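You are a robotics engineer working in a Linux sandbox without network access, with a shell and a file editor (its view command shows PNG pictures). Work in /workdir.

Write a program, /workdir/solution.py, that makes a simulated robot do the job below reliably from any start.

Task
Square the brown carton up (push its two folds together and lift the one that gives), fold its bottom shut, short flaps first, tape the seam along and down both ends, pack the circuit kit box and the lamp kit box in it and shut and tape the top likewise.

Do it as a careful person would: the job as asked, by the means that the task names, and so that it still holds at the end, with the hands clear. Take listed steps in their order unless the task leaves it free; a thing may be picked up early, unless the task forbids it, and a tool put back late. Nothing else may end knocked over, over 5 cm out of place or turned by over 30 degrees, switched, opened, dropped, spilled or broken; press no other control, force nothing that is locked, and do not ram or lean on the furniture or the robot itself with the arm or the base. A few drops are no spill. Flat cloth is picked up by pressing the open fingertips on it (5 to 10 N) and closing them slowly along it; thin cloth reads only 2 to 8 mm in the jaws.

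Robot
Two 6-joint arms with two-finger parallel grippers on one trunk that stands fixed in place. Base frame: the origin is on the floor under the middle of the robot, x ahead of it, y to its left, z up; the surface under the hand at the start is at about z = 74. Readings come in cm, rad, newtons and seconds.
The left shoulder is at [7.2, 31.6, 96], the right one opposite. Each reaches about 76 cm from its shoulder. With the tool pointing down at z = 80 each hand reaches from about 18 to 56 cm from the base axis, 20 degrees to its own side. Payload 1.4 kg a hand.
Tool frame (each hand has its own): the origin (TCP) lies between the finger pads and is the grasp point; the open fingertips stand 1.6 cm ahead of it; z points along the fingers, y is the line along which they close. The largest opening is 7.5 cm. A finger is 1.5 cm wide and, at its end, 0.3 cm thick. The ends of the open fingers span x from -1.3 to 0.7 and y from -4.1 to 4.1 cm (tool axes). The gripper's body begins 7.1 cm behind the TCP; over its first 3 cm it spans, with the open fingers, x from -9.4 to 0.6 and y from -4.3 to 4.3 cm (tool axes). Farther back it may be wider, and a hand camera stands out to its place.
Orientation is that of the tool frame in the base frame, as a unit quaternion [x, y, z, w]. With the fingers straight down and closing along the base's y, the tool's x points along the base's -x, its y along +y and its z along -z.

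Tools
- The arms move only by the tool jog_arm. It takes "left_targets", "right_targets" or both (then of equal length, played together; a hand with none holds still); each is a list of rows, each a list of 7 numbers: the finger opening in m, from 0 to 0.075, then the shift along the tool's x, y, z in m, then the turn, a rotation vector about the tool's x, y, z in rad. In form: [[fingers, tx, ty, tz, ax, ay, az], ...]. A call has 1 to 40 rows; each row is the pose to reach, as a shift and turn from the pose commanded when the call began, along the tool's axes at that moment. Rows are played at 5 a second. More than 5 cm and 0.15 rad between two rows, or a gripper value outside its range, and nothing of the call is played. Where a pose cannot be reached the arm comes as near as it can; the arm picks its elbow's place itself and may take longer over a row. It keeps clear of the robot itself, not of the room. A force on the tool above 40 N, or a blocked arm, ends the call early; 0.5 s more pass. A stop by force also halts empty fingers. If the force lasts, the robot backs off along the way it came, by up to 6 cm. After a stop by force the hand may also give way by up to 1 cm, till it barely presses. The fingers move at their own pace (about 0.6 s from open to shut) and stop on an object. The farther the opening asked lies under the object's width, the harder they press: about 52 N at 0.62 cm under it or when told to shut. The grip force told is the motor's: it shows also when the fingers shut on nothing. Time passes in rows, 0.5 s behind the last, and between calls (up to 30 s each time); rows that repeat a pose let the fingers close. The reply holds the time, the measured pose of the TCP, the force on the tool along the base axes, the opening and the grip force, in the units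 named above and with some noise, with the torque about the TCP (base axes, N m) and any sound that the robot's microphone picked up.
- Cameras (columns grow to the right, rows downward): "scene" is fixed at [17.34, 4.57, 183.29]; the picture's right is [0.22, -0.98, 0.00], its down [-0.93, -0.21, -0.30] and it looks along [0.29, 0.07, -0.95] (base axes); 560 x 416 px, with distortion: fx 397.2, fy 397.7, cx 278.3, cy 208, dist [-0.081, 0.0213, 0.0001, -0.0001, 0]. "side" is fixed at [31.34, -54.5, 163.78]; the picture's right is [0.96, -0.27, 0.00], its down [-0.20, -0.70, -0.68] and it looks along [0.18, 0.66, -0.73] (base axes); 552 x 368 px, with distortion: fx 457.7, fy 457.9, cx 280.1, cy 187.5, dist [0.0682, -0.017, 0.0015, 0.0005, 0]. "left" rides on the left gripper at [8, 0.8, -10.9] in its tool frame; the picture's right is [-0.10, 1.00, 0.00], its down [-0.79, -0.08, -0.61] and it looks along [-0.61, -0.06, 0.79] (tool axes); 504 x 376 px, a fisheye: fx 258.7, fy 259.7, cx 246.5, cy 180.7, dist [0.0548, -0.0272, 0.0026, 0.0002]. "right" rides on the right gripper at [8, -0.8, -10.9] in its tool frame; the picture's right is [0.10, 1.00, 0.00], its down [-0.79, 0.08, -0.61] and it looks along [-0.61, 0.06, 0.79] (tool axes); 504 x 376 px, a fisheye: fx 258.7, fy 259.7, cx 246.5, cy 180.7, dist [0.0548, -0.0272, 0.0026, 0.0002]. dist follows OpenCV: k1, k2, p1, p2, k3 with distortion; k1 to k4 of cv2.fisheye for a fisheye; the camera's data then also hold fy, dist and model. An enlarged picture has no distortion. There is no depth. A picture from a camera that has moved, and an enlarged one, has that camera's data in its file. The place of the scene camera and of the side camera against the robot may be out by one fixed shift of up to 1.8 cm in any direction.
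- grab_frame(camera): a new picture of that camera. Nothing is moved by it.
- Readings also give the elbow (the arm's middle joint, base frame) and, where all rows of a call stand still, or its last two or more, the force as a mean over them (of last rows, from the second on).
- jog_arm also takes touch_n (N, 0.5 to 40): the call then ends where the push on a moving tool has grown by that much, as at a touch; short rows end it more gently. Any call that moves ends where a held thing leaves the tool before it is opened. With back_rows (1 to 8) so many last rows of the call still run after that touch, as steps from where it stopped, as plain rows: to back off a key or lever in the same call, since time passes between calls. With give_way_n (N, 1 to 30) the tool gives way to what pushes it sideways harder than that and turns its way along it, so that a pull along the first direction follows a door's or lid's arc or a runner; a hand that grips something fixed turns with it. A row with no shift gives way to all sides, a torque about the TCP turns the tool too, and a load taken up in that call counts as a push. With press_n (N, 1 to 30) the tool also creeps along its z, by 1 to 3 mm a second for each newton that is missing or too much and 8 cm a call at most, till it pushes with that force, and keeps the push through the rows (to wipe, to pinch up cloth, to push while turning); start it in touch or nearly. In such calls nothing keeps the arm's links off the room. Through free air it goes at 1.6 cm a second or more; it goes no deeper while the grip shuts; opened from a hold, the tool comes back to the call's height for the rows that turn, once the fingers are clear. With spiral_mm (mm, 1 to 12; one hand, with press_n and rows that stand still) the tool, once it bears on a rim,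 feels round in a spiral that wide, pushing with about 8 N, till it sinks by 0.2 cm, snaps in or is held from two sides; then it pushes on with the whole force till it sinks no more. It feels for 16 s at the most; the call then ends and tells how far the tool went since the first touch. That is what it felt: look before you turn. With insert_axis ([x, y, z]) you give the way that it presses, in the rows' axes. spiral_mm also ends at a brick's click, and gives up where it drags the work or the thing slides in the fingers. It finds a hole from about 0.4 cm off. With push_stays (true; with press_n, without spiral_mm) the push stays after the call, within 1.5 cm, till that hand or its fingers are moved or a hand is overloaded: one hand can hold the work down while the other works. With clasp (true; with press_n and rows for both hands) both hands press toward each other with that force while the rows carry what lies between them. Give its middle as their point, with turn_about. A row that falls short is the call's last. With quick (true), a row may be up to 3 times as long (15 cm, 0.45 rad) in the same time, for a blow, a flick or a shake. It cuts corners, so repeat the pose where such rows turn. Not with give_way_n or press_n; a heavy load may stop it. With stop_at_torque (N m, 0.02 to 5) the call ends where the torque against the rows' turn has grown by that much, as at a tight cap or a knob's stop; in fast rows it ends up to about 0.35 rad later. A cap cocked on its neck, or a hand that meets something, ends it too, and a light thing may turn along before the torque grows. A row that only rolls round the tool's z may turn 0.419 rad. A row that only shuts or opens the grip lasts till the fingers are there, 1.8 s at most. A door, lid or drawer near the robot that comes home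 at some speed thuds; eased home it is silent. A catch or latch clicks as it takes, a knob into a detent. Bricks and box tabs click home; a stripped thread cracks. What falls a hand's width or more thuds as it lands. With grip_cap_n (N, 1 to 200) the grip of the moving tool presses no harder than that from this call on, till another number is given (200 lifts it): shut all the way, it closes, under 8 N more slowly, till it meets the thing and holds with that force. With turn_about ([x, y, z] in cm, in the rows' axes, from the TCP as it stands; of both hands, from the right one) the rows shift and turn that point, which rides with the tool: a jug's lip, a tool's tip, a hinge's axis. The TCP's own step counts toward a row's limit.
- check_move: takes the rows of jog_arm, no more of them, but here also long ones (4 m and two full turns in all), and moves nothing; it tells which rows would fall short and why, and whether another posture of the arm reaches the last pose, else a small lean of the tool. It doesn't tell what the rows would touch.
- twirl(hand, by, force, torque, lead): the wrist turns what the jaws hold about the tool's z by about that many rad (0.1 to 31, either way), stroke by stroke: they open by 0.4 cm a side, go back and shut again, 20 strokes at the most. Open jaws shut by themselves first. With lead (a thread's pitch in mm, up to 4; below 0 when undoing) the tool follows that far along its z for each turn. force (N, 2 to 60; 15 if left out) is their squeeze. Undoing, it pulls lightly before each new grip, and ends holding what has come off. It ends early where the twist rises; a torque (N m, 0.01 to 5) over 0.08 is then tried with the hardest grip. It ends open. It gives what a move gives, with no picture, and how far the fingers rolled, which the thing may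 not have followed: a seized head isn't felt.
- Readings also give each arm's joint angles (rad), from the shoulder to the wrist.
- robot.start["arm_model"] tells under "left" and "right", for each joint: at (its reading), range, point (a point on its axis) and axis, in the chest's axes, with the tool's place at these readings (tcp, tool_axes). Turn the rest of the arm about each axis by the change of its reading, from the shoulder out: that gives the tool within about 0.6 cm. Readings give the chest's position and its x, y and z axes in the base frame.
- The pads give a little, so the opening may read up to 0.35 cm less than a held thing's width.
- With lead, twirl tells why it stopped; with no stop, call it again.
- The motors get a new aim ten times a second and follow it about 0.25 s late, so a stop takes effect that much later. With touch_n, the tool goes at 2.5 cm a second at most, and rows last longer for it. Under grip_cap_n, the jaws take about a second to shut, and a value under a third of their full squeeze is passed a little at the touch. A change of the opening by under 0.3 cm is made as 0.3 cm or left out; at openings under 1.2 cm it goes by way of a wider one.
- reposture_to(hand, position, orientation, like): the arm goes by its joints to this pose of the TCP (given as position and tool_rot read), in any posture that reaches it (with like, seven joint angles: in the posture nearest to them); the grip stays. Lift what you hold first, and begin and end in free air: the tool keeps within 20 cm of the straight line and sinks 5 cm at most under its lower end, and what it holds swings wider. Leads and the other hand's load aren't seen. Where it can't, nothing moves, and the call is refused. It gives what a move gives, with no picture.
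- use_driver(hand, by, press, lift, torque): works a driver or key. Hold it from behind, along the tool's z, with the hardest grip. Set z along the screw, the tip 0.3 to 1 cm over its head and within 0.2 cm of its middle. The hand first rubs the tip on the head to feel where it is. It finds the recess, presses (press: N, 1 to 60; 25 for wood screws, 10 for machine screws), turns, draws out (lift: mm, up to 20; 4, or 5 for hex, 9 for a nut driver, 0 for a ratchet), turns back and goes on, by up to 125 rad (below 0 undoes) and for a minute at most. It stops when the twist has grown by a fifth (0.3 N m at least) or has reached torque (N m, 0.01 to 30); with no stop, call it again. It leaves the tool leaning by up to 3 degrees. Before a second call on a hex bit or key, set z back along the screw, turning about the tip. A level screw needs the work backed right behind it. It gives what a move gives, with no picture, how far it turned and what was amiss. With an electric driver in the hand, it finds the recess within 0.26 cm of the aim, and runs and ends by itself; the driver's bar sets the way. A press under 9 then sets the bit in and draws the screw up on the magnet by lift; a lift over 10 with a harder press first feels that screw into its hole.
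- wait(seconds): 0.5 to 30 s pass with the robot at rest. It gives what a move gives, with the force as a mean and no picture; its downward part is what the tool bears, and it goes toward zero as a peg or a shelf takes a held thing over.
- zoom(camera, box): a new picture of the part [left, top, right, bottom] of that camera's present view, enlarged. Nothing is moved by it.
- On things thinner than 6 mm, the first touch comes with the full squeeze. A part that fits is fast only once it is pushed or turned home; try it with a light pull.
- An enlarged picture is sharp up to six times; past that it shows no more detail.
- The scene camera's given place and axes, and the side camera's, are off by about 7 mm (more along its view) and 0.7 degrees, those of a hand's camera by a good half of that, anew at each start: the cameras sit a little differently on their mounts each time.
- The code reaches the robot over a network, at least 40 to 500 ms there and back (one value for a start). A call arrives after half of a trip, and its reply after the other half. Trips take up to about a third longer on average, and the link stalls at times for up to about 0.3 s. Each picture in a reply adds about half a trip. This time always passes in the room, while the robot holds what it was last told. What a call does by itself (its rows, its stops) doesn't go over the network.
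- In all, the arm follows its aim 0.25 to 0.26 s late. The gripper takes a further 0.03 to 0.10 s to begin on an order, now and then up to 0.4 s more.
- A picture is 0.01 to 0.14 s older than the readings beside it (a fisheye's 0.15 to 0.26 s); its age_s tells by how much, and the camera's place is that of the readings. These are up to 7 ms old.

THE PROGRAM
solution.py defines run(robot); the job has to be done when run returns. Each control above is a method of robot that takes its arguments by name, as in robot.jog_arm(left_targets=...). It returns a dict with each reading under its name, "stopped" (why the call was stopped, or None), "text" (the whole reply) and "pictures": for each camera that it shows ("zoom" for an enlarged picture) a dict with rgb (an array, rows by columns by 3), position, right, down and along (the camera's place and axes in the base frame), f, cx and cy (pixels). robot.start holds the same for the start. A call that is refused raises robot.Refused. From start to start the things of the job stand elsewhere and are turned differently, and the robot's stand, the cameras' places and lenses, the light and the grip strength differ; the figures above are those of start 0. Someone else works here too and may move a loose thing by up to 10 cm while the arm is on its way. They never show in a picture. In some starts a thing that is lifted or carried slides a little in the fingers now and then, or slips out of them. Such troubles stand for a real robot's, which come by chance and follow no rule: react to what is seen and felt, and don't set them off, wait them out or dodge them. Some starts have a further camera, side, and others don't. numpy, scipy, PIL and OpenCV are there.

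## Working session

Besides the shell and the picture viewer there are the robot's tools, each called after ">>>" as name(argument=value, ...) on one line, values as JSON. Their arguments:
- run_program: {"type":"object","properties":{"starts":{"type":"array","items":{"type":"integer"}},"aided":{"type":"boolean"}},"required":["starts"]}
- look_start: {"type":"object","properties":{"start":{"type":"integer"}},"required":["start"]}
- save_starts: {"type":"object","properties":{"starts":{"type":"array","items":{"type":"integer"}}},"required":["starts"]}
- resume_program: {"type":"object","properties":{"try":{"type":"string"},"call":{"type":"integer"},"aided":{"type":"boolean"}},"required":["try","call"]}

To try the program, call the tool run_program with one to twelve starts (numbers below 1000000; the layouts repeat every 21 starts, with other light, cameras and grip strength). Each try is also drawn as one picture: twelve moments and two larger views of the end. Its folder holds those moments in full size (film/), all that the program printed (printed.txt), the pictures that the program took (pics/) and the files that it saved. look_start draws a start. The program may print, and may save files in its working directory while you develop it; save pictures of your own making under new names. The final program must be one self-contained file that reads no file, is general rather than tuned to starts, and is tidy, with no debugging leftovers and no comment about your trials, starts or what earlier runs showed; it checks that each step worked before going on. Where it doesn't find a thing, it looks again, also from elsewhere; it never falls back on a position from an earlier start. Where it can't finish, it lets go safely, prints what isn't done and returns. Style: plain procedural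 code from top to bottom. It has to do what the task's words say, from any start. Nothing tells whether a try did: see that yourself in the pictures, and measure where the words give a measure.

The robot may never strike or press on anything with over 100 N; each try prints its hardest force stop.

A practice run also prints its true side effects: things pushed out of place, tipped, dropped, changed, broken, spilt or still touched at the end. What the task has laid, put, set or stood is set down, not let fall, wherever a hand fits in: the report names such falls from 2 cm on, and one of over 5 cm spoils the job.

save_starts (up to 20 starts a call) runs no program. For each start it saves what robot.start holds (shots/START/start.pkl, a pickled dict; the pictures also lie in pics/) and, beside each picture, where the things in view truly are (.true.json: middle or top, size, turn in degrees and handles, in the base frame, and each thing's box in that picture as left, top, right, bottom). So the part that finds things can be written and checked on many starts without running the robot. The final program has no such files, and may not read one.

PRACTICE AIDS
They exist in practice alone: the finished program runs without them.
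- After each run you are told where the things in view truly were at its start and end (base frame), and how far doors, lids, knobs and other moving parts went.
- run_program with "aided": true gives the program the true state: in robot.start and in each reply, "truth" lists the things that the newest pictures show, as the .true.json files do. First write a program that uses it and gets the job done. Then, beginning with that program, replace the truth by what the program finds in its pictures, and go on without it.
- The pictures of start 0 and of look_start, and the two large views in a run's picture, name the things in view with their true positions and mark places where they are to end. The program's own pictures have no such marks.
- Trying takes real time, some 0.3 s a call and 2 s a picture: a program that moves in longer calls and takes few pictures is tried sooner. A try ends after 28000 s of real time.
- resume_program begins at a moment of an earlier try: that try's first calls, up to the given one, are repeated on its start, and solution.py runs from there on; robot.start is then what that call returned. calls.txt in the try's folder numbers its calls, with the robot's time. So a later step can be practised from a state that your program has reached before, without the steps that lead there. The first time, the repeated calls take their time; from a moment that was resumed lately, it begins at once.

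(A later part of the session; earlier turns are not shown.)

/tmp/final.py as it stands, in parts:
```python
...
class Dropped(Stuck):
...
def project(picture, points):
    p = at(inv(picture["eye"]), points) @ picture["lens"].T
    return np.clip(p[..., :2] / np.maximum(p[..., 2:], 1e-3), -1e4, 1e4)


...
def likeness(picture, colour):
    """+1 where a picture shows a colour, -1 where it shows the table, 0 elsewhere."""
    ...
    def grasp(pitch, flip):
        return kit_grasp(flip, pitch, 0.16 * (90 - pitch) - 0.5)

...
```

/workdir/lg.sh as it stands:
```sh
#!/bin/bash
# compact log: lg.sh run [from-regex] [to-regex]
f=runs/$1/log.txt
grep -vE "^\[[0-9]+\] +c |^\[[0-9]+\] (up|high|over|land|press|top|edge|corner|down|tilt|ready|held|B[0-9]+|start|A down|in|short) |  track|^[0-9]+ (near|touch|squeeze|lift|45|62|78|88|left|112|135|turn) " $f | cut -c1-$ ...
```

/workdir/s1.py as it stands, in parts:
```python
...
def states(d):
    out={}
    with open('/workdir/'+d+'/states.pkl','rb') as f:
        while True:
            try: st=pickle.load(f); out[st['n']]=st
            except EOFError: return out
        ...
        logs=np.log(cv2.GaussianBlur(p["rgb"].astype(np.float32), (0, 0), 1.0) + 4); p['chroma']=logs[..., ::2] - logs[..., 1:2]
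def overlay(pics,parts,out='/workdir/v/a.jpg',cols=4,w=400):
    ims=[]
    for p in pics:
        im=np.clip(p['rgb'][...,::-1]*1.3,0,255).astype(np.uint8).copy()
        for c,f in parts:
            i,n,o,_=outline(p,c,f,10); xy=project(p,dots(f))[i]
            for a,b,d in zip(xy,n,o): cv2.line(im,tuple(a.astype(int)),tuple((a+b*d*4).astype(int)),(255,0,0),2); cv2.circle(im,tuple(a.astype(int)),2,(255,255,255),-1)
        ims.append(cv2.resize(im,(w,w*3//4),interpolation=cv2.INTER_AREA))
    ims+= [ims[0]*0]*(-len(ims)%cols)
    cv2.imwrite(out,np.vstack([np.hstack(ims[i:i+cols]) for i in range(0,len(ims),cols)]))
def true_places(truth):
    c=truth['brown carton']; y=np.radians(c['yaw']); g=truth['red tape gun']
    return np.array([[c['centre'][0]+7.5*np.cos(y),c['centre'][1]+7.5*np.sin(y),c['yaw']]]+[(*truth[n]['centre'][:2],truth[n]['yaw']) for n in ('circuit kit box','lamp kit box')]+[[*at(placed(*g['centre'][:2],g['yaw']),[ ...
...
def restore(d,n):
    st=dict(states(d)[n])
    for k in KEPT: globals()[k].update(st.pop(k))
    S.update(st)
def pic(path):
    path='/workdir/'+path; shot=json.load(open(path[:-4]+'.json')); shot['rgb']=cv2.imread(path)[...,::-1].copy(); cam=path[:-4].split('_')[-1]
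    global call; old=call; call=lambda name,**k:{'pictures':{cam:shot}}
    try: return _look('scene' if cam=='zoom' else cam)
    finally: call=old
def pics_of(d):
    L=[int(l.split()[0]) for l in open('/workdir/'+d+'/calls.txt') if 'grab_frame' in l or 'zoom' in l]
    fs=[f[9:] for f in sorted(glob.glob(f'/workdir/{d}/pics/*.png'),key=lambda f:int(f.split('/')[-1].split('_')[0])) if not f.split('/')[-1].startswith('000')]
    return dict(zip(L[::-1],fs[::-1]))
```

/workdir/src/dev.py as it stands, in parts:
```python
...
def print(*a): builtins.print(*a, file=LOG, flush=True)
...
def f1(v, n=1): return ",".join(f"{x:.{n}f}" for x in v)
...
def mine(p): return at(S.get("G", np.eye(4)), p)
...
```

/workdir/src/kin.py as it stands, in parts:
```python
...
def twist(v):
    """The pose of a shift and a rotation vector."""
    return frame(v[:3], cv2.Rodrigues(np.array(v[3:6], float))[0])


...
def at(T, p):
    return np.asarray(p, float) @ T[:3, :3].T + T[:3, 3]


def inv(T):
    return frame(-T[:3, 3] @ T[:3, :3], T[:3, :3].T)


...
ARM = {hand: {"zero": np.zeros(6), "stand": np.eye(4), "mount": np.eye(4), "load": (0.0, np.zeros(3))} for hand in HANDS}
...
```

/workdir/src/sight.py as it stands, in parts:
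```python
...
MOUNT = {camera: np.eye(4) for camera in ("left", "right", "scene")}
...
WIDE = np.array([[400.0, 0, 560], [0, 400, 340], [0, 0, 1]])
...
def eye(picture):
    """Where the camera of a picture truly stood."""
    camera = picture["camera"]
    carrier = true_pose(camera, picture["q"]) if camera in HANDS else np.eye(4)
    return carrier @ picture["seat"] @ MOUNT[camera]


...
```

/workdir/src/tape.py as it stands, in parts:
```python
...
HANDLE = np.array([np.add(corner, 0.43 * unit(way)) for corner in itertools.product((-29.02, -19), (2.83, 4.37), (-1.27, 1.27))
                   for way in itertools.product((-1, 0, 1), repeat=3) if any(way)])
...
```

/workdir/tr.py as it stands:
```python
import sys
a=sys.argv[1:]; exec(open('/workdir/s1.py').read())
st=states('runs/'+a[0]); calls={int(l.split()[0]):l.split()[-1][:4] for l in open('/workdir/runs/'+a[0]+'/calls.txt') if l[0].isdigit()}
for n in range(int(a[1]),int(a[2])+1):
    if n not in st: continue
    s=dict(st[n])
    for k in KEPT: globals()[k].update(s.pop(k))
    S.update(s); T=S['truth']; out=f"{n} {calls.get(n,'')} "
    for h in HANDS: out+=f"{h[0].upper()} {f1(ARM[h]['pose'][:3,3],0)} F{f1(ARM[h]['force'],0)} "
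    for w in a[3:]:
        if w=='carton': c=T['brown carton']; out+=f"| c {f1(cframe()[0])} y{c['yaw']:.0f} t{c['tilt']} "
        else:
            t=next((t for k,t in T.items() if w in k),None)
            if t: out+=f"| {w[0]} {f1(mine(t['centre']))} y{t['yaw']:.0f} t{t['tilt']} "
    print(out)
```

```bash
cd /workdir; W=170 ./lg.sh 109_start54 | sed -n 1,45p; echo ......; W=200 ./lg.sh 109_start53 | tail -48
```

```text
==== [0] find the things
[67] find lamp kit box took 15 calls 37.5,39.6,-58.6 -> 37.5,39.6,-58.6
  locate ['orange', 'red'] 0.03,0.07,0.25 0.51
[67] calibrated 0.5,-0.5,0.2,3.9,-0.9,-0.8 0.7,-0.1,0.8,-0.2,-2.0,0.6 47.3,2.5,-106.5 45.3,26.5,0.0 37.3,41.3,-56.8 60.4,-27.8,20.3
==== [67] square the carton up
square at 47.2,2.4,-106.4 -> 46.0,4.0,-72.0 margin 9
shift circuit kit box left 45.3,26.5,0.2 -> 57.0,39.0,35.0 margin 14 h 5.5 p 35 skew 0
  locate ['purple'] 4.99,0.28,1.65 0.5
  confirm circuit kit box None None
  bare [0.17, 0.0]
square at 47.3,2.5,-106.4 -> 46.0,4.0,-72.0 margin 6
shift circuit kit box left 45.3,26.5,0.1 -> 57.0,39.0,35.0 margin 14 h 5.5 p 35 skew 0
  locate ['purple'] 5.00,0.20,1.01 0.57
  confirm circuit kit box None None
  bare [0.18, 0.0]
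square at 47.3,2.5,-106.4 -> 46.0,4.0,-72.0 margin 3
shift circuit kit box left 45.3,26.5,0.2 -> 57.0,39.0,35.0 margin 14 h 5.5 p 35 skew 0
  locate ['purple'] 5.00,0.25,1.33 0.4
  confirm circuit kit box None None
  bare [0.12, 0.0]
square at 47.2,2.4,-106.4 -> 42.0,-8.0,-128.0 margin -10
drag ((-8, 9, 0), (8, -3, 0)) margin 12
[106] ** tape gun moved -1.2,-2.6,0.0 tilt 0
[107] ** tape gun moved -1.7,-2.5,0.0 tilt 0
[108] ** tape gun moved -1.6,-2.9,0.0 tilt 0
[109] ** tape gun moved -0.5,-1.7,0.0 tilt 0
!! [114] right margin 13.0 clear 0.1 [-40.   1. 101.  75.   5. -40.]
[116] strayed tape gun 23
  locate ['orange', 'red'] 0.75,2.18,10.20 0.13
[119] find tape gun took 3 calls 60.4,-27.8,20.3 -> 54.3,-31.6,44.7
!! [120] right margin 13.0 clear 0.1 [-40.   1. 101.  75.   5. -40.]
[122] strayed tape gun 38
square at 41.5,-7.7,-128.9 -> 44.0,-8.0,-121.0 margin 2
[125] strayed tape gun 38
drag ((-14, -9, 0), (8, 3, 0)) margin 12
[129] strayed tape gun 35
  locate ['orange', 'red'] 0.11,0.21,0.64 0.62
[142] strayed tape gun 36
  locate ['orange', 'red'] 0.42,1.30,6.59 0.34
  locate ['orange', 'red'] 0.18,0.68,1.82 0.31
[148] find tape gun took 6 calls 54.3,-31.4,44.9 -> 54.3,-31.6,44.6
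[151] strayed tape gun 35
square at 43.4,-8.1,-119.0 -> 43.4,-8.1,-119.0 margin 1
[154] strayed tape gun 37
[159] strayed tape gun 36
......
76 table L -18.80,-2.47,-0.11 R 21.09,-2.77,-0.26 d 39.9 F -14,-7,24 -0,-8,12
[96] end c 45.8,11.0,81.8 y-71 t0 wall 90 90 b(lrfb) 0 0 0 0 t(lrfb) 0 -0 0 0
tube 45.9,11.3,-70.1,90.1 0.09,0.12,0.51,0.72 0.96
==== [98] stand it bottom up
fold at 41.0,10.0,-95.0 margin 12.0
[101] at flap R 38.6,4.4,90.0 e0.2,0.1,0.7/1 F-2,-1,3 g4.0 
[102] pinch R 38.5,4.4,95.6 e0.1,0.1,0.3/1 F-0,0,-4 g0.3 
[105] turned R 48.2,5.3,97.7 e-0.1,-0.1,-0.1/0 F-8,-4,-4 g0.3 
==== [108] fold the bottom shut
flaps 40.8,9.9,-94.5,1.8,0.4 0.09,0.10,0.65,1.01,1.83 0.84
[120] pinched L 40.6,16.0,93.1 e-0.4,-0.5,-0.0/2 F2,-0,-1 g0.0 R 46.9,3.6,93.4 e0.6,0.4,0.3/1 F6,5,1 g0.3 
tape at 40.8,-8.3,-172.0,60.0 margin 12.0
[127] swung R 35.6,-14.4,93.0 e0.0,0.0,0.0/0 F1,-3,6 g0.3 
flaps 40.4,-7.4,-173.5,27.0,1.2 0.09,0.11,0.79,10.00,2.57 0.93
[133] A half L 36.6,2.0,89.9 e0.3,0.2,-0.1/1 F-4,4,1 g7.0 R 37.9,-14.3,95.8 e0.1,0.2,0.1/1 F0,-3,6 g5.9 
flaps 40.7,-7.3,-173.2,56.8,52.0 0.09,0.19,0.85,2.64,4.39 0.94
==== [149] tape the bottom
gun pitch 57 margin 12.0
  locate ['orange', 'red'] 0.20,0.12,0.38 0.55
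  confirm tape gun None 0.07,-0.21,0.66
[157] gripped R 43.0,-26.2,76.9 e0.0,0.0,-0.0/1 F-0,0,3 g2.2 
  handle 0.2,0.2,-0.5,0.0,0.0,0.0 0.01
  handle -0.1,0.0,0.0,0.0,-0.8,-1.1 0.02
  handle -0.0,0.0,0.0,0.0,-0.1,-0.8 0.01
  handle 0.1,0.0,0.0,0.0,0.2,-0.6 0.01
[170]  L 36.1,-7.2,92.0 e-0.2,0.4,-1.4/2 F-0,0,22 g4.8 
  handle -0.1,0.0,0.0,0.0,0.3,0.7 0.05
  handle -0.1,0.0,0.0,0.0,-0.4,0.8 0.01
  handle -1.1,0.0,0.0,0.0,-0.1,1.1 0.03
  handle -0.4,0.0,0.0,0.0,0.5,1.3 0.03
  handle -0.3,0.0,0.0,0.0,-0.1,0.9 0.02
  handle -0.3,0.0,0.0,0.0,0.3,0.7 0.02
  handle 0.1,0.0,0.0,0.0,-0.2,0.7 0.02
[202]  L 42.4,-4.0,91.9 e-0.6,0.2,-1.0/2 F-2,2,20 g0.0 
  handle -0.2,0.0,0.0,0.0,0.1,0.7 0.01
[213] ** tape gun slid in hand 1.3,0.9,-0.1 tilt 92
[214] STOP stopped in row 8 (right hand): the force on the tool passed its limit at 40 N (the readings are from after the stop); the commanded pose is now the me
resync right 0.0,0.0,0.0
[217] ** tape gun slid in hand -1.2,-0.7,0.2 tilt 91
[220] heard snap
  handle 0.1,0.0,0.0,0.0,-0.6,0.3 0.02
resync left 0.5,-3.4,-7.9
flaps 43.6,-6.9,-169.3,45.0,46.0 0.77,0.20,1.52,9.53,10.00 0.21
  locate ['card'] 0.44,0.14,1.23 0.24
  locate ['card'] 0.13,0.11,1.07 0.36
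  locate ['card'] 0.13,0.11,1.08 0.34
  locate ['card'] 0.06,0.05,0.48 0.28
Stopped: the carton is not to be seen. Not done: tape the bottom, pack the kit boxes, fold the top shut, tape the top.
```

```bash
cd /workdir && sed -n '/^\[202\]/,$p' runs/109_start53/log.txt | cut -c1-170 | grep -v "handle\|track" | head -30; python3 tr.py 109_start53 204 230 carton | cut -c1-150; python3 - <<'E'
exec(open('/workdir/s1.py').read())
P=pics_of('runs/109_start53'); print({k:v.split('/')[-1] for k,v in P.items() if k>200})
E
```

```text
[202] held roller true 4.6,-0.8,1.2 l47 read 7.1,0.1,1.6 l45 F1,-0,3 dc-0.0,0.6 z86.6 y-174 
[202]  L 42.4,-4.0,91.9 e-0.6,0.2,-1.0/2 F-2,2,20 g0.0 
[203] edge roller true 8.2,-1.0,1.1 l49 read 10.7,-0.2,1.5 l46 F-3,2,3 dc-0.0,0.6 z86.6 y-174 rip
[206] corner roller true 11.9,-1.2,0.6 l48 read 14.1,-0.6,1.6 l48 F-2,2,-1 dc-0.1,0.6 z86.6 y-174 
[208] corner roller true 11.7,-4.2,0.7 l57 read 13.2,-2.6,0.7 l54 F16,-2,11 dc-0.8,0.4 z86.6 y-174 
[209] press -4.0 roller true 11.6,-4.1,0.8 l59 read 12.4,-2.2,0.4 l56 F12,-1,16 dc-1.6,0.4 z86.6 y-173 
[210] press -7.0 roller true 11.6,-3.1,0.8 l59 read 12.3,-1.6,0.4 l56 F9,-0,12 dc-1.6,0.4 z86.6 y-173 
[211] press -9.0 roller true 11.6,-2.8,0.8 l59 read 11.7,-1.2,0.3 l56 F19,-3,14 dc-2.2,0.2 z86.6 y-172 
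[212] press -11.0 roller true 11.6,-2.7,0.7 l59 read 10.8,-1.0,0.2 l56 F21,2,18 dc-3.3,0.1 z86.6 y-170 
[213] ** tape gun slid in hand 1.3,0.9,-0.1 tilt 92
[213] press -13.0 roller true 11.5,-2.6,0.7 l59 read 9.6,-0.8,-0.2 l56 F25,-5,19 dc-4.5,-0.0 z86.6 y-169 
[214] STOP stopped in row 8 (right hand): the force on the tool passed its limit at 40 N (the readings are from after the stop); the commanded pose is now the me
resync right 0.0,0.0,0.0
[215] down roller true 11.9,-2.4,0.5 l63 read 8.4,-1.3,0.4 l60 F2,0,-3 dc-6.5,-0.2 z86.6 y-168 
[216] down roller true 11.7,0.0,0.7 l66 read 7.1,1.2,0.4 l64 F3,1,3 dc-7.4,-0.2 z86.6 y-167 rip
[217] ** tape gun slid in hand -1.2,-0.7,0.2 tilt 91
[217] tilt roller true 14.8,-0.1,-5.0 l48 read 8.3,0.1,-3.9 l48 F2,-2,-7 dc-8.8,-0.6 z86.6 y-168 
[218] tilt roller true 13.6,0.0,-4.3 l45 read 7.2,0.0,-3.1 l44 F4,-1,-8 dc-8.8,-0.6 z86.6 y-168 
[219] tilt roller true 12.8,-0.2,-3.6 l42 read 6.2,-0.0,-2.2 l41 F5,-1,-5 dc-8.8,-0.6 z86.6 y-168 
[220] heard snap
[220] tilt roller true 12.6,-0.4,-2.8 l39 read 5.0,-0.5,-1.3 l38 F3,-1,-6 dc-9.7,-0.6 z86.6 y-170 snap
resync left 0.5,-3.4,-7.9
flaps 43.6,-6.9,-169.3,45.0,46.0 0.77,0.20,1.52,9.53,10.00 0.21
[234]  c 49.8,-5.9,86.6 y-170 t90 wall 90 - b(lrfb) - - - - t(lrfb) - - - -
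  locate ['card'] 0.44,0.14,1.23 0.24
  locate ['card'] 0.13,0.11,1.07 0.36
  locate ['card'] 0.13,0.11,1.08 0.34
  locate ['card'] 0.06,0.05,0.48 0.28
Stopped: the carton is not to be seen. Not done: tape the bottom, pack the kit boxes, fold the top shut, tape the top.
204 jog_ L 42,-4,92 F-2,1,20 R 17,-10,107 F2,-2,-1 | c 40.4,-8.2,86.6 y-174 t90 
205 zoom L 42,-4,92 F-2,1,20 R 17,-10,107 F2,-2,-1 | c 40.4,-8.2,86.6 y-174 t90 
206 grab L 42,-4,92 F-2,1,20 R 17,-10,107 F2,-2,-1 | c 40.4,-8.2,86.6 y-174 t90 
207 jog_ L 42,-4,92 F-3,2,20 R 16,-10,106 F-4,-2,6 | c 40.4,-8.2,86.6 y-174 t90 
208 jog_ L 43,-4,92 F0,2,18 R 16,-10,105 F-16,0,11 | c 41.1,-7.9,86.6 y-174 t90 
209 jog_ L 44,-4,92 F3,-1,17 R 16,-10,104 F-12,-0,16 | c 41.9,-7.8,86.6 y-173 t90 
210 jog_ L 44,-4,92 F3,-1,17 R 16,-10,104 F-9,-1,12 | c 41.9,-7.8,86.6 y-173 t90 
211 jog_ L 44,-4,92 F3,-2,15 R 17,-10,104 F-19,1,14 | c 42.5,-7.6,86.6 y-172 t90 
212 jog_ L 45,-3,92 F5,-1,15 R 18,-10,104 F-21,-4,18 | c 43.5,-7.3,86.6 y-170 t90 
213 jog_ L 45,-3,92 F5,0,15 R 19,-10,104 F-25,2,19 | c 44.7,-7.1,86.6 y-169 t90 
214 jog_ L 46,-3,93 F4,3,4 R 20,-10,103 F-3,-3,4 | c 46.6,-6.7,86.6 y-168 t90 
215 repo L 46,-3,93 F3,1,5 R 19,-10,103 F-2,-1,-3 | c 46.6,-6.7,86.6 y-168 t90 
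216 jog_ L 46,-3,93 F1,0,3 R 20,-10,103 F-3,-2,3 | c 47.6,-6.6,86.6 y-167 t90 
217 jog_ L 46,-3,93 F1,1,3 R 22,-10,102 F-2,2,-7 | c 48.9,-6.1,86.6 y-168 t90 
218 jog_ L 46,-3,93 F0,1,2 R 24,-9,103 F-4,1,-8 | c 48.9,-6.1,86.6 y-168 t90 
219 jog_ L 46,-3,93 F2,2,3 R 26,-10,104 F-5,0,-5 | c 48.9,-6.1,86.6 y-168 t90 
220 jog_ L 46,-3,93 F0,0,2 R 28,-9,106 F-3,0,-6 | c 49.8,-5.9,86.6 y-170 t90 
221 grab L 46,-3,93 F0,0,2 R 28,-9,106 F-3,0,-6 | c 49.8,-5.9,86.6 y-170 t90 
222 jog_ L 46,-3,93 F1,1,2 R 19,-10,111 F-2,3,-7 | c 49.8,-5.9,86.6 y-170 t90 
223 jog_ L 46,-3,93 F1,1,2 R 26,-17,111 F0,0,-7 | c 49.8,-5.9,86.6 y-170 t90 
224 jog_ L 44,9,104 F4,-1,-1 R 26,-17,111 F0,-0,-6 | c 49.8,-5.9,86.6 y-170 t90 
225 jog_ L 43,9,104 F4,-2,0 R 45,-27,79 F1,0,-1 | c 49.8,-5.9,86.6 y-170 t90 
226 jog_ L 43,9,104 F4,-2,0 R 46,-27,79 F-4,-0,-3 | c 49.8,-5.9,86.6 y-170 t90 
227 jog_ L 43,9,104 F4,-2,-1 R 45,-27,79 F1,0,-2 | c 49.8,-5.9,86.6 y-170 t90 
228 jog_ L 43,9,104 F3,-1,0 R 46,-27,77 F-2,-2,2 | c 49.8,-5.9,86.6 y-170 t90 
229 jog_ L 43,9,104 F2,-0,-0 R 46,-27,77 F-5,-1,5 | c 49.8,-5.9,86.6 y-170 t90 
230 jog_ L 43,9,104 F3,-2,0 R 46,-27,77 F0,0,0 | c 49.8,-5.9,86.6 y-170 t90 
{255: '292_zoom.png', 254: '291_zoom.png', 252: '289_right.png', 251: '288_left.png', 250: '287_zoom.png', 248: '285_right.png', 247: '284_left.png', 246: '283_zoom.png', 244: '281_right.png', 243: '280_left.png', 242: '279_zoom.png', 240: '277_zoom.png', 239: '276_zoom.png', 237: '274_zoom.png', 236: '273_zoom.png', 235: '272_zoom.png', 234: '271_zoom.png', 221: '256_right.png', 206: '240_right.png', 205: '239_zoom.png', 202: '236_right.png', 201: '235_zoom.png'}
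```

```bash
cd /workdir && sed -n '/==== \[149\]/,/^\[203\]/p' runs/109_start53/log.txt | cut -c1-130; cat tapes.py; grep calibrated runs/109_start53/log.txt
```

```text
==== [149] tape the bottom
gun pitch 57 margin 12.0
  locate ['orange', 'red'] 0.20,0.12,0.38 0.55
  confirm tape gun None 0.07,-0.21,0.66
[157] gripped R 43.0,-26.2,76.9 e0.0,0.0,-0.0/1 F-0,0,3 g2.2 
  handle 0.2,0.2,-0.5,0.0,0.0,0.0 0.01
  handle -0.1,0.0,0.0,0.0,-0.8,-1.1 0.02
[165] held L 36.4,-7.6,93.1 e0.2,0.0,-0.4/1 F0,-2,13 g4.8 
  track 0.0,-0.1,-0.1
  handle -0.0,0.0,0.0,0.0,-0.1,-0.8 0.01
  handle 0.1,0.0,0.0,0.0,0.2,-0.6 0.01
[170] ready roller true -13.9,-0.9,-3.8 l17 read -13.7,0.1,-3.9 l17 F8,-2,-5 dc-0.1,0.4 z86.6 y-174 
[170]  L 36.1,-7.2,92.0 e-0.2,0.4,-1.4/2 F-0,0,22 g4.8 
[171] press 4.0 roller true -12.4,-0.7,-4.6 l16 read -12.1,-0.1,-4.6 l16 F-13,2,-3 dc-0.1,0.4 z86.6 y-174 
[172] press 7.0 roller true -12.4,-0.8,-4.1 l17 read -11.7,-0.1,-4.1 l16 F-14,1,-4 dc-0.1,0.4 z86.6 y-174 
[173] press 9.0 roller true -12.5,-0.8,-4.0 l18 read -11.5,-0.1,-4.0 l16 F-13,0,-5 dc-0.1,0.4 z86.6 y-174 
[174] press 11.0 roller true -12.6,-0.7,-3.9 l18 read -10.8,-0.2,-4.0 l16 F-15,2,-4 dc0.5,0.4 z86.6 y-174 rip
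[175] up roller true -12.5,-0.8,-2.6 l19 read -10.6,-0.2,-2.7 l17 F-13,1,-6 dc0.5,0.4 z86.6 y-174 
[176] up roller true -12.5,-0.9,-1.3 l21 read -10.5,-0.3,-1.4 l19 F-7,-0,-8 dc0.5,0.4 z86.6 y-174 rip
[177] up roller true -7.6,-3.6,1.3 l16 read -5.8,-2.9,1.1 l13 F-6,1,1 dc0.5,0.3 z86.6 y-174 rip
  track -0.5,-0.0,0.5
  handle -0.1,0.0,0.0,0.0,0.3,0.7 0.05
[180] high roller true -12.0,-1.1,3.4 l26 read -11.2,-0.3,3.4 l25 F-8,1,-2 dc0.0,0.4 z86.6 y-174 
  track -0.0,0.0,-0.1
  handle -0.1,0.0,0.0,0.0,-0.4,0.8 0.01
[183] over roller true -10.9,-0.6,2.8 l29 read -9.8,0.2,2.7 l27 F-8,1,-2 dc-0.0,0.4 z86.6 y-174 
[184] land roller true -10.7,-0.5,1.2 l30 read -9.7,0.5,0.8 l28 F-4,2,5 dc-0.0,0.4 z86.6 y-174 
[185] press roller true -9.9,-0.5,1.2 l31 read -9.0,0.5,0.8 l30 F-6,1,5 dc-0.0,0.4 z86.6 y-174 
  track 0.0,0.0,-0.1
  handle -1.1,0.0,0.0,0.0,-0.1,1.1 0.03
[190] top roller true -5.5,-0.8,1.2 l41 read -3.7,0.1,1.4 l39 F-5,1,5 dc0.0,0.4 z86.6 y-174 rip, rip, rip
  track 0.0,-0.1,-0.2
  handle -0.4,0.0,0.0,0.0,0.5,1.3 0.03
[193] top roller true 0.1,-1.1,1.2 l44 read 2.2,-0.3,1.6 l42 F-3,1,6 dc0.0,0.3 z86.6 y-174 rip, rip
  track -0.0,0.0,0.3
  handle -0.3,0.0,0.0,0.0,-0.1,0.9 0.02
[196] top roller true 4.5,-0.6,1.2 l47 read 6.9,0.0,1.6 l45 F-2,1,5 dc-0.0,0.3 z86.6 y-174 rip
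  track 0.0,0.0,0.0
  handle -0.3,0.0,0.0,0.0,0.3,0.7 0.02
  track 0.1,-0.1,-0.8
  handle 0.1,0.0,0.0,0.0,-0.2,0.7 0.02
[202] held roller true 4.6,-0.8,1.2 l47 read 7.1,0.1,1.6 l45 F1,-0,3 dc-0.0,0.6 z86.6 y-174 
[202]  L 42.4,-4.0,91.9 e-0.6,0.2,-1.0/2 F-2,2,20 g0.0 
[203] edge roller true 8.2,-1.0,1.1 l49 read 10.7,-0.2,1.5 l46 F-3,2,3 dc-0.0,0.6 z86.6 y-174 rip
import glob,re
for d in sorted(glob.glob('runs/'+__import__('sys').argv[1]+'_start*'),key=lambda d:(d[5:8],int(d.split('start')[1]))):
    cur=None
    for l in open(d+'/log.txt'):
        m=re.match(r'\[(\d+)\] (ready|press [-\d.]+|up|high|over|land|press|top|held|edge|corner|down|tilt) (roller true (\S+) l(\S+) read (\S+) l(\S+) F(\S+) dc(\S+) z(\S+) y(\S+))? ?(.*)',l)
        if not m or not m.group(3): continue
        tag=m.group(2); snd=m.group(12); n=len(re.findall('rip',snd))
        if tag=='ready': cur=f"{d[5:]:12s}{m.group(1):>4s} h{m.group(4).split(',')[2]} y{m.group(4).split(',')[1]} "; 
        if cur is None: continue
        if tag.startswith('press '): cur+=f"{tag[6:-2]}{'*'*n} "
        elif tag=='up': cur+=f"u{m.group(4).split(',')[0][1:]}/{m.group(4).split(',')[2]}{'*'*n} "
        elif tag=='high': cur+=f"H{'*'*n} "
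        elif tag=='over': cur+=f"O{'*'*n} | "
        elif tag=='edge': cur+=f"y{m.group(4).split(',')[1]} "
        elif tag=='down': cur+=f"d{m.group(4).split(',')[2]}{'*'*n} "
        elif tag=='tilt':
            cur+='S' if 'snap' in snd else 't'
            if 'snap' in snd: print(cur); cur=None
    if cur: print(cur,'...')
[39] calibrated 0.3,-0.1,0.1,2.3,1.5,-4.4 1.0,-0.7,0.2,-0.5,-0.7,1.6 52.9,1.2,-86.8 37.5,38.7,-73.3 48.1,44.3,-89.0 60.9,-33.8,-12.3
```

```bash
cd /workdir && cat > hfit.py <<'E'
import sys
a=sys.argv[1:]; exec(open('/workdir/s1.py').read())
d='runs/'+a[0]; P=pics_of(d); st=states(d); ims=[]
for n in sorted(P):
    if int(a[1])<=n<=int(a[2]) and P[n].endswith('right.png'):
        restore(d,n)
        if not ARM['right'].get('held'): continue
        p=pic(P[n]); g=S['grasp']; p['eye']=g@p['seat']@MOUNT['right']
        im=np.clip(p['rgb'][...,::-1]*1.5,0,255).astype(np.uint8).copy()
        cv2.polylines(im,[cv2.convexHull(project(p,S.get('handle',HANDLE)).astype(np.int32))],True,(255,255,255),1)
        red=(likeness(p,'red')>0).astype(np.uint8); cs,_=cv2.findContours(red,cv2.RETR_LIST,cv2.CHAIN_APPROX_NONE); cv2.drawContours(im,cs,-1,(0,255,0),1)
        im=im[30:350,300:900].copy(); cv2.putText(im,str(n),(5,25),0,0.8,(0,255,255),2); ims.append(im)
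        t=S['truth']['red tape gun']; H=inv(ARM['right']['pose'])
        print(n,'true centre',f1(at(H,mine(t['centre']))),'handle',f1(at(H,mine(t['handles'][0]))),'believed centre',f1(at(inv(g),[-14.15,5.2,0])))
ims=ims[::int(a[3]) if len(a)>3 else 1][:9]; ims+=[ims[0]*0]*(-len(ims)%3)
cv2.imwrite('/workdir/v/a.jpg',np.vstack([np.hstack(ims[i:i+3]) for i in range(0,len(ims),3)]))
E
python3 hfit.py 109_start53 158 206 2>&1 | tail -14; python3 hfit.py 109_start53 178 206 >/dev/null
```

```text
158 true centre -3.9,2.0,2.5 handle 3.9,0.2,-2.6 believed centre -4.1,1.6,2.6
161 true centre -3.9,1.9,2.9 handle 4.0,0.4,-2.2 believed centre -4.0,1.6,2.5
167 true centre -4.0,1.9,2.8 handle 3.9,0.4,-2.3 believed centre -4.0,1.6,2.5
169 true centre -3.9,1.9,2.8 handle 4.1,0.2,-2.2 believed centre -4.0,1.6,2.5
179 true centre -3.8,1.6,2.5 handle 4.1,0.2,-2.6 believed centre -4.0,1.6,2.5
183 true centre -4.1,2.2,2.6 handle 3.7,0.3,-2.4 believed centre -3.9,1.6,2.4
189 true centre -3.9,2.2,2.5 handle 3.9,0.4,-2.5 believed centre -3.0,1.6,1.8
192 true centre -3.9,2.3,2.5 handle 4.0,0.3,-2.5 believed centre -2.6,1.6,1.6
195 true centre -3.8,2.4,2.6 handle 4.0,0.5,-2.5 believed centre -2.3,1.6,1.5
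198 true centre -3.8,2.5,2.6 handle 4.1,0.5,-2.6 believed centre -2.0,1.6,1.3
202 true centre -3.6,2.5,2.4 handle 4.3,0.5,-2.6 believed centre -2.1,1.6,1.3
206 true centre -3.8,2.2,2.5 handle 4.0,0.5,-2.5 believed centre -1.9,1.6,1.2
```

View /workdir/v/a.jpg

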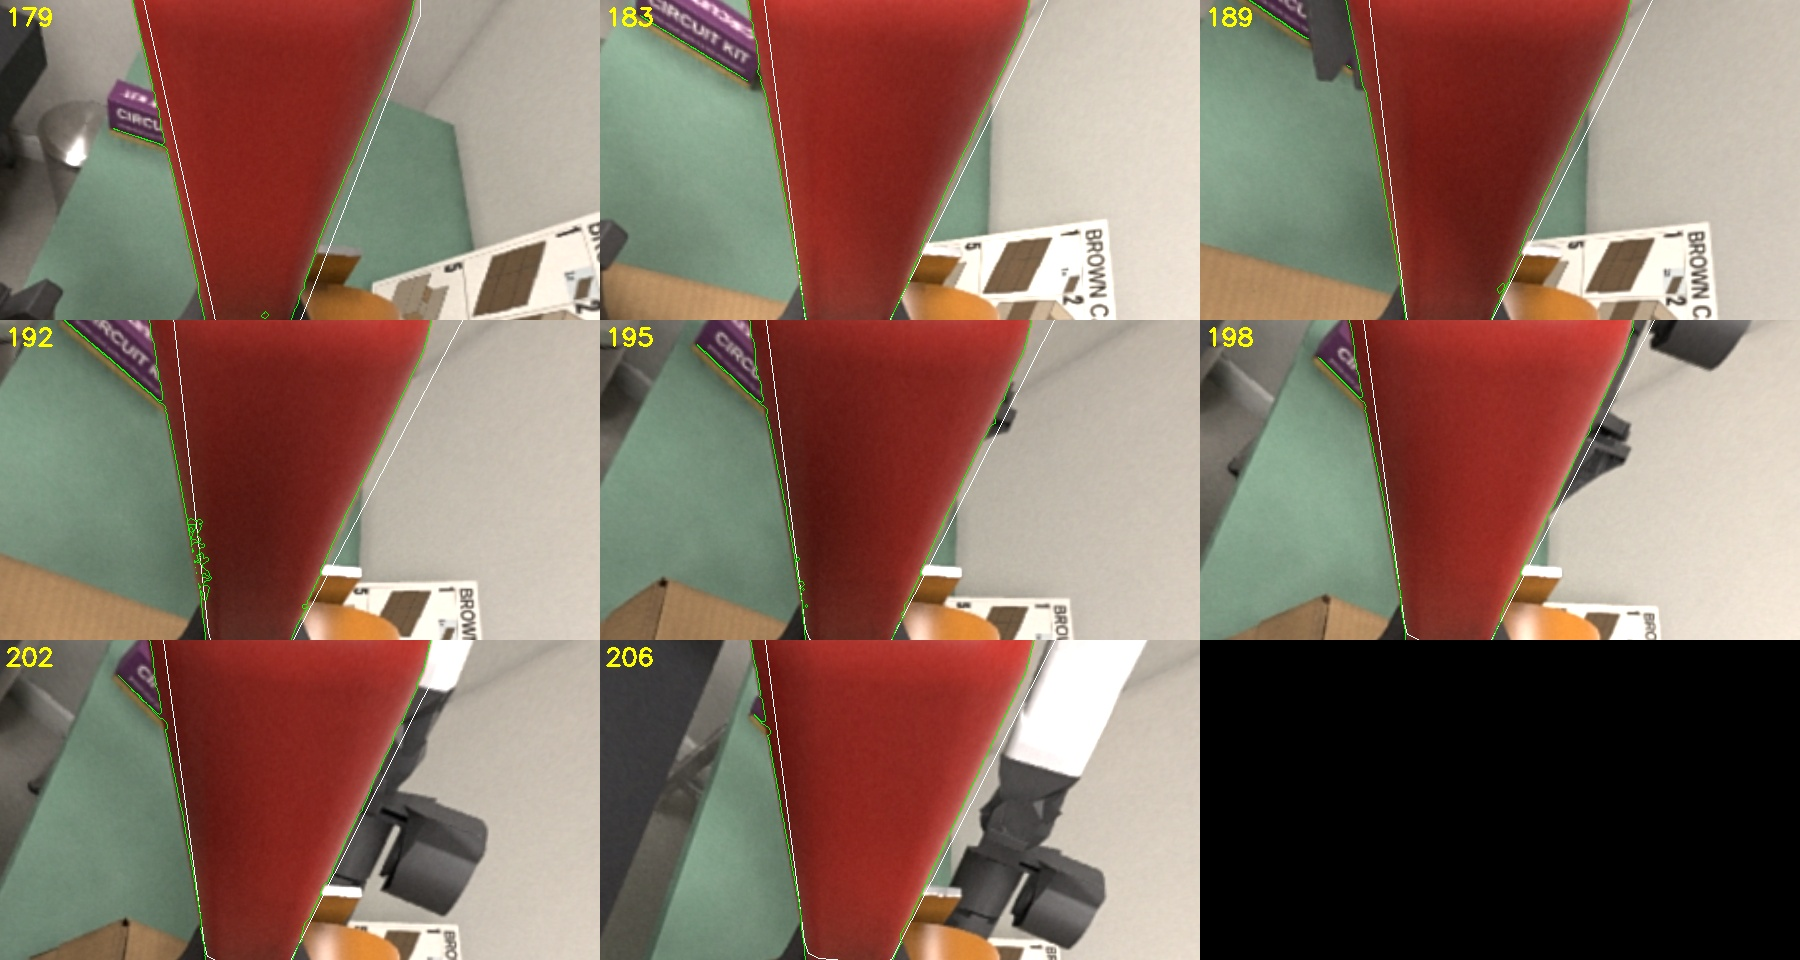

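```bash
cd /workdir && cat > slips.py <<'E'
import sys
a=sys.argv[1:]; exec(open('/workdir/s1.py').read())
for d in sorted(d for p in a for d in glob.glob(f'/workdir/runs/{p}_*')):
    d=d[9:]; st=states(d); P=pics_of(d); first=None; rows=[]
    def flush():
        if rows:
            R=np.array(rows); i=np.abs(R[:,1:3]-R[:,4:6]).max(1).argmax()
            if np.abs(R[:,1:3]).max()>0.8 or np.abs(R[:,3]).max()>4 or np.abs(R[:,4:6]).max()>0.6 or np.abs(R[:,6]).max()>4:
                print(d[5:],'p',pitch,' | '.join(f"{r[0]:.0f}: {f1(r[1:3])},{r[3]:.0f} ~ {f1(r[4:6])},{r[6]:.0f}" for k,r in enumerate(R) if k==len(R)-1 or k and np.abs((r-R[k-1])[1:]/[.6,.6,3,.5,.5,3]).max()>1))
    for n in sorted(st):
        s=st[n]; h=s['ARM']['right'].get('held')
        if not h or h['name']!='tape gun' or 'handle' not in s:
            flush(); rows=[]; first=None; continue
        if not P.get(n,'').endswith('right.png') or n+1 not in st: continue
        t=s['truth']['red tape gun']; G=s.get('G',np.eye(4)); H=inv(s['ARM']['right']['pose'])
        c,hd=at(H,at(G,t['centre'])),at(H,at(G,t['handles'][0])); g=st[n+1]['grasp']
        def gunpose(c,hd):
            u=(c-hd)[[0,2]]; u/=np.linalg.norm(u); ang=np.arctan2(u[1],u[0]); return hd[[0,2]]+u*4.5,ang
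        tp,ta=gunpose(c,hd); bp,ba=gunpose(at(inv(g),[-14.15,5.2,0]),at(inv(g),[-23.4,3.6,0]))
        if first is None: first=(tp,ta,bp,ba); pitch=round(np.degrees(np.arcsin(-g[2,2]))) or round(np.degrees(ba))
        R=np.array([[np.cos(first[1]),np.sin(first[1])],[-np.sin(first[1]),np.cos(first[1])]])
        rows.append([n,*(R@(tp-first[0])),np.degrees(ta-first[1]),*(R@(bp-first[2])),np.degrees(ba-first[3])])
    flush()
E
python3 slips.py 093 096 097 098 103 106 107 109 2>&1 | cut -c1-330
```

```text
096_start14 p 63 258: -0.5,0.6,-0 ~ -0.2,0.0,1 | 303: -0.7,0.7,-1 ~ -1.7,-0.0,0
096_start16 p 57 166: -0.6,-0.9,-16 ~ -0.0,-0.0,-8
096_start16 p 57 184: -0.5,0.6,-5 ~ -0.5,-0.0,-5 | 230: -0.2,0.8,-6 ~ -0.5,-0.0,-6
096_start17 p 60 164: -0.9,-0.0,-2 ~ -0.7,-0.0,-0 | 168: -0.1,0.1,0 ~ -0.6,-0.0,1 | 174: -0.1,0.2,-0 ~ -1.4,-0.0,0 | 177: -0.1,0.2,0 ~ -1.3,-0.1,4 | 214: -0.1,0.2,0 ~ -1.9,-0.2,4
096_start9 p 63 211: -0.2,-0.1,-0 ~ 0.0,-0.0,1 | 243: -0.3,0.4,-0 ~ -0.4,-0.0,1
097_start14 p 66 261: -0.6,0.8,-3 ~ 0.3,-0.0,-2
097_start14 p 45 493: -0.1,0.8,-3 ~ 0.2,-0.0,-3 | 542: -0.0,0.9,-3 ~ 0.6,-0.0,-3
097_start16 p 66 161: -0.6,0.4,-0 ~ 0.7,0.0,1 | 213: -0.4,0.6,-2 ~ 0.9,-0.0,0
097_start18 p 57 218: -1.0,-0.7,-0 ~ 0.1,0.0,1 | 266: -0.8,-0.0,-1 ~ 0.1,-0.0,-1
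098_start32 p 63 225: -0.2,0.2,-0 ~ -0.5,-0.0,1
098_start35 p 66 164: -0.1,0.7,0 ~ -0.2,0.0,2 | 184: -0.3,0.6,0 ~ -0.4,-0.0,1 | 190: -0.5,0.6,-0 ~ -1.0,-0.0,2 | 209: -0.5,0.6,-0 ~ -0.9,-0.0,1
098_start37 p 63 210: -0.4,0.7,-1 ~ 0.2,-0.0,-1
098_start37 p 45 428: -1.8,-0.1,-4 ~ -1.1,-0.0,-1 | 432: -0.6,0.3,-1 ~ -0.2,-0.0,-0 | 463: -0.2,0.9,-1 ~ -0.1,-0.0,0
103_start42 p 63 393: -0.8,0.3,-3 ~ -0.1,-0.0,-1 | 397: -0.2,0.5,-1 ~ 0.4,-0.0,0 | 409: -0.5,0.6,-1 ~ -0.1,-0.0,-0 | 428: -0.4,0.7,-1 ~ -0.4,-0.0,-1
103_start42 p 36 665: -0.3,0.8,-1 ~ 0.0,0.0,0
103_start45 p 60 200: -0.3,-0.1,-0 ~ -0.9,-0.0,1 | 206: -0.3,0.1,-0 ~ -1.5,-0.0,1 | 210: -0.4,0.1,-0 ~ -0.9,-0.0,1 | 222: -0.2,-0.0,-1 ~ -0.9,-0.0,1
103_start46 p 66 171: -0.0,0.0,-1 ~ -0.6,0.1,9 | 177: -0.2,0.0,-0 ~ -0.3,0.2,3 | 206: -0.0,0.0,-1 ~ -0.4,0.1,3
103_start46 p 66 284: -0.2,0.1,-1 ~ -1.1,-0.0,2
103_start48 p 69 378: -0.0,-0.6,1 ~ 0.7,0.0,2 | 426: -0.2,-0.2,-0 ~ 1.1,0.0,1
103_start49 p 57 193: -0.9,-0.1,-2 ~ -0.6,-0.0,0 | 197: -0.0,0.0,-0 ~ -0.4,-0.0,1 | 228: -0.2,0.1,-1 ~ -0.9,-0.0,0
103_start49 p 48 409: -1.0,-0.1,-3 ~ -1.0,-0.0,0 | 413: -0.1,-0.0,-0 ~ -0.1,-0.0,1 | 448: -0.1,0.1,0 ~ -0.0,-0.0,0
103_start51 p 57 212: -0.4,0.2,-1 ~ -0.6,-0.0,1
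106_start43 p 66 238: -0.5,0.2,-1 ~ -0.5,-0.0,1
106_start45 p 60 453: -0.3,0.0,-1 ~ -1.3,-0.0,1 | 461: -0.3,-0.2,-1 ~ -1.3,-0.0,1
106_start50 p 63 191: 0.1,-0.2,-0 ~ -0.2,-0.0,1 | 200: 0.0,-0.0,-0 ~ -1.3,-0.0,1 | 222: 0.2,-0.1,-1 ~ -0.9,-0.0,0
107_start52 p 57 261: 0.2,0.4,0 ~ -0.8,-0.0,1 | 293: -0.2,0.4,0 ~ -0.3,-0.0,0
107_start53 p 57 235: -0.0,-0.1,0 ~ -1.7,-0.0,0 | 257: -1.3,-0.6,2 ~ -2.1,-0.2,5
107_start53 p 60 356: -0.3,-0.2,0 ~ 0.4,-0.0,0
107_start55 p 60 147: -0.1,-0.3,-3 ~ 0.4,-0.0,-3 | 198: -0.3,-0.2,-4 ~ 0.4,-0.0,-5
107_start56 p 69 159: -0.3,0.3,0 ~ -0.4,0.0,3 | 178: -0.9,0.4,-1 ~ 0.7,0.1,2 | 218: -0.4,0.5,-1 ~ 1.4,0.1,2
107_start56 p 69 434: -1.5,0.3,-2 ~ -0.6,-0.0,0 | 438: -0.4,0.1,-1 ~ -0.3,-0.0,2 | 480: -0.5,0.5,-0 ~ -0.2,-0.0,2
107_start58 p 69 169: 0.2,1.0,-0 ~ 0.4,0.0,-0 | 221: 0.4,1.0,-1 ~ 0.9,-0.0,-1
107_start58 p 54 438: 0.4,0.8,-0 ~ -0.1,0.0,-0 | 494: 0.5,0.9,-1 ~ -0.1,-0.0,-1
107_start60 p 60 261: -0.8,-0.7,0 ~ -0.1,0.0,0 | 314: -0.0,-0.3,-0 ~ 0.4,-0.0,-1
107_start60 p 39 551: -0.8,-0.5,0 ~ 0.0,0.0,0 | 559: -0.9,-0.3,-0 ~ 0.1,0.0,6 | 618: -0.6,-0.0,-1 ~ 0.1,0.0,6
107_start60 p 39 645: -0.9,-0.5,-0 ~ 0.0,0.0,0 | 653: -1.0,-0.2,-0 ~ -0.0,0.0,4 | 711: -0.6,-0.1,-0 ~ -0.0,0.0,4
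107_start60 p 36 737: -0.9,-0.4,-2 ~ -0.1,-0.0,-3 | 791: -0.6,0.0,-3 ~ -0.1,-0.0,-3
109_start53 p 57 189: 0.0,-0.0,0 ~ -1.4,-0.0,1 | 221: -0.0,-0.2,1 ~ -2.5,-0.1,1
109_start57 p 60 201: -0.3,-0.4,-0 ~ -0.8,-0.0,1
109_start58 p 60 190: 0.1,0.8,0 ~ 0.3,0.0,0 | 242: 0.2,0.9,-1 ~ 0.1,-0.0,-1
109_start58 p 48 447: 0.0,0.7,-0 ~ -0.2,-0.0,-0 | 501: 0.2,0.9,-1 ~ -0.2,0.0,-3
109_start59 p 75 430: -0.1,0.4,-1 ~ 0.7,-0.0,-0
109_start60 p 63 163: -0.9,-0.8,-0 ~ 0.1,-0.0,-2 | 215: -0.6,-0.3,-1 ~ 0.6,-0.0,-0
109_start60 p 54 372: -0.9,-0.8,-0 ~ -0.1,0.0,1 | 424: -0.3,-0.2,-0 ~ 0.4,0.0,0
109_start61 p 57 195: -0.3,0.4,-0 ~ -0.7,-0.0,-0 | 211: -0.3,0.3,-1 ~ -0.9,-0.0,2
109_start61 p 69 258: -0.1,0.1,0 ~ -0.4,0.0,3 | 281: -0.4,0.3,-0 ~ 0.2,0.0,1 | 294: -0.4,0.3,-0 ~ -0.0,0.0,1
109_start61 p 48 456: -0.9,-0.0,-2 ~ -0.5,-0.0,0 | 460: -0.3,0.0,-1 ~ -0.5,-0.0,0 | 492: -0.5,0.3,-1 ~ -0.1,-0.0,-0
109_start62 p 60 159: -0.0,-0.6,0 ~ 0.1,0.0,2 | 175: -0.7,-0.4,-1 ~ -0.7,-0.0,-1 | 179: -0.0,-0.3,1 ~ -0.8,-0.0,1 | 210: -0.1,-0.4,-0 ~ -1.2,-0.1,2
109_start63 p 75 368: 0.2,-0.2,0 ~ 0.9,0.0,0 | 419: -0.2,0.3,-1 ~ 1.1,0.0,2
109_start64 p 60 211: -0.6,0.7,-0 ~ 0.1,-0.0,1
109_start64 p 75 356: -0.1,0.0,-1 ~ 0.6,-0.0,2 | 362: -0.1,0.0,-0 ~ 1.3,0.0,2 | 413: -0.5,0.5,-1 ~ 1.3,-0.0,1
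109_start72 p 57 188: -0.3,0.3,-1 ~ -1.0,-0.0,1 | 198: -0.2,0.5,0 ~ -1.7,-0.0,0 | 210: -0.4,0.3,-1 ~ -1.8,-0.0,0
109_start72 p 75 293: -0.3,0.2,-1 ~ 0.8,0.0,1
```

```bash
cd /workdir && cat > slips2.py <<'E'
import sys
a=sys.argv[1:]; exec(open('/workdir/s1.py').read())
_print=print; print=lambda *a:None
out=[]
for d in sorted(d for p in a for d in glob.glob(f'/workdir/runs/{p}*')):
    d=d[9:]; st=states(d); P=pics_of(d); ref=None
    for n in sorted(st):
        s=st[n]; h=s['ARM']['right'].get('held')
        if not h or h['name']!='tape gun': ref=None; continue
        if not P.get(n,'').endswith('right.png') or n+1 not in st: continue
        s=dict(s)
        for k in KEPT: globals()[k].update(s.pop(k))
        p=pic(P[n])
        if ref is None: ref=s['grasp']; out.append((d,n,ref,MOUNT['right'],p['seat'],[]))
        out[-1][-1].append((n,np.packbits(likeness(p,'red')[0:360:2, 300:900:2]>0)))
pickle.dump(out,open('/workdir/handles.pkl','wb')); _print(len(out))
E
time python3 slips2.py 096 097 098 103 106 107 109
```

```text
92
real	2m41.013s
user	2m28.177s
sys	0m5.861s
```

```bash
cd /workdir && cat > slips3.py <<'E'
import sys
exec(open('/workdir/s1.py').read())
data=pickle.load(open('/workdir/handles.pkl','rb'))
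def fith(red,grasp,eye,points,axes,reg=0.0004):
    picture={'eye':eye,'lens':WIDE}
    steps = np.diag([0.2, 0.2, 0.2, 0.02, 0.02, 0.02])[axes]
    def misfit(v):
        seen = project(picture, at(twist(v @ steps), points - grasp[:3, 3]) + grasp[:3, 3])
        mask = cv2.fillConvexPoly(np.zeros(red.shape, np.uint8), cv2.convexHull((8 * (seen - [300, 30])).astype(np.int32)), 1, shift=4)
        return np.sum(mask != red) / max(red.sum(), 500) + reg * v[1:] @ v[1:]
    first = min(np.outer(np.arange(-12, 20), np.eye(len(axes))[0]), key=misfit)
    best = minimize(misfit, first, method="Nelder-Mead", options={"initial_simplex": first + np.eye(len(axes) + 1, len(axes)), "xatol": 0.05})
    return best.x@steps,best.fun
for d,n,g,M,seat,pics in data:
    reds=[np.unpackbits(b).reshape(180,300)[15:175]>0 for _,b in pics]; eye_=g@seat@M
    v,f=fith(reds[0],g,eye_,HANDLE,[2,0,1]); H=HANDLE+v[:3]
    R=[fith(r,g,eye_,H,eval(sys.argv[1])) for r in reds[1:]]
    if not R: continue
    r=np.array([np.degrees(x[0][4]) for x in R]); F=np.array([x[1] for x in R])
    if np.abs(r).max()>2.2: print(d[5:],n,'p',round(np.degrees(np.arcsin(-g[2,2]))),f1(v[:3]),round(f,2),' '.join(f"{x:.0f}{'!' if y>.1 else ''}" for x,y in zip(r,F)))
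E
python3 slips3.py "[4,5]"
```

```text
096_start16 163 p 57 0.1,0.3,0.1 0.02 8
096_start16 181 p 57 -0.1,0.3,-0.2 0.01 5 5 6 6 6 6 6 6 6 6 6
096_start17 149 p 60 0.2,0.4,-0.2 0.01 -0 -0 -0 -0 -0 -0 -0 0 -0 -0 0 1 1 -4
097_start14 207 p 66 0.2,0.2,-0.5 0.02 2 2 3 2 3 3 3 3 3 3 3 3
097_start14 490 p 45 -0.2,0.4,0.1 0.03 5! 6! 6! 6! 6! 6! 6! 6! 6! 6! 6! 6!
097_start18 415 p 45 -0.8,-0.2,0.7 0.21 5! 5! 5! 5! 5! 5! 5! 5! 5! 5! 5!
107_start53 194 p 57 0.3,0.3,-0.4 0.02 0 0 0 0 0 0 0 0 1 1 0 -4
107_start55 144 p 60 0.2,-0.0,-0.7 0.02 4 4 4 4 4 4 4 4 5 5 5 5
107_start55 341 p 42 0.0,0.1,-0.1 0.01 -0 -0 0 4 0 0 0 0 0 0 0 1
107_start56 517 p 69 0.0,0.1,-0.6 0.02 1 1 2 2 2 2 2 1 1 1
107_start60 459 p 42 -0.2,0.4,-2.4 0.84 16 16 16 15 12 13 13 15! 14 14 14 14 16
107_start60 548 p 39 -0.1,0.3,-0.5 0.5 0! 0! 0 -10! -14! -15! -17! 16! -17! -16! 16! 15! 15! -25!
107_start60 642 p 39 -0.1,0.4,-0.5 0.29 -0! -1! -1 -10! -10! -12! -14! -41! -10! -10! 17! 18! -21! 0!
107_start60 734 p 36 -0.2,0.5,-0.5 0.19 3! 3 3 3! 3! 3! 3! 3! 3! 3! 3! 3! 3!
```

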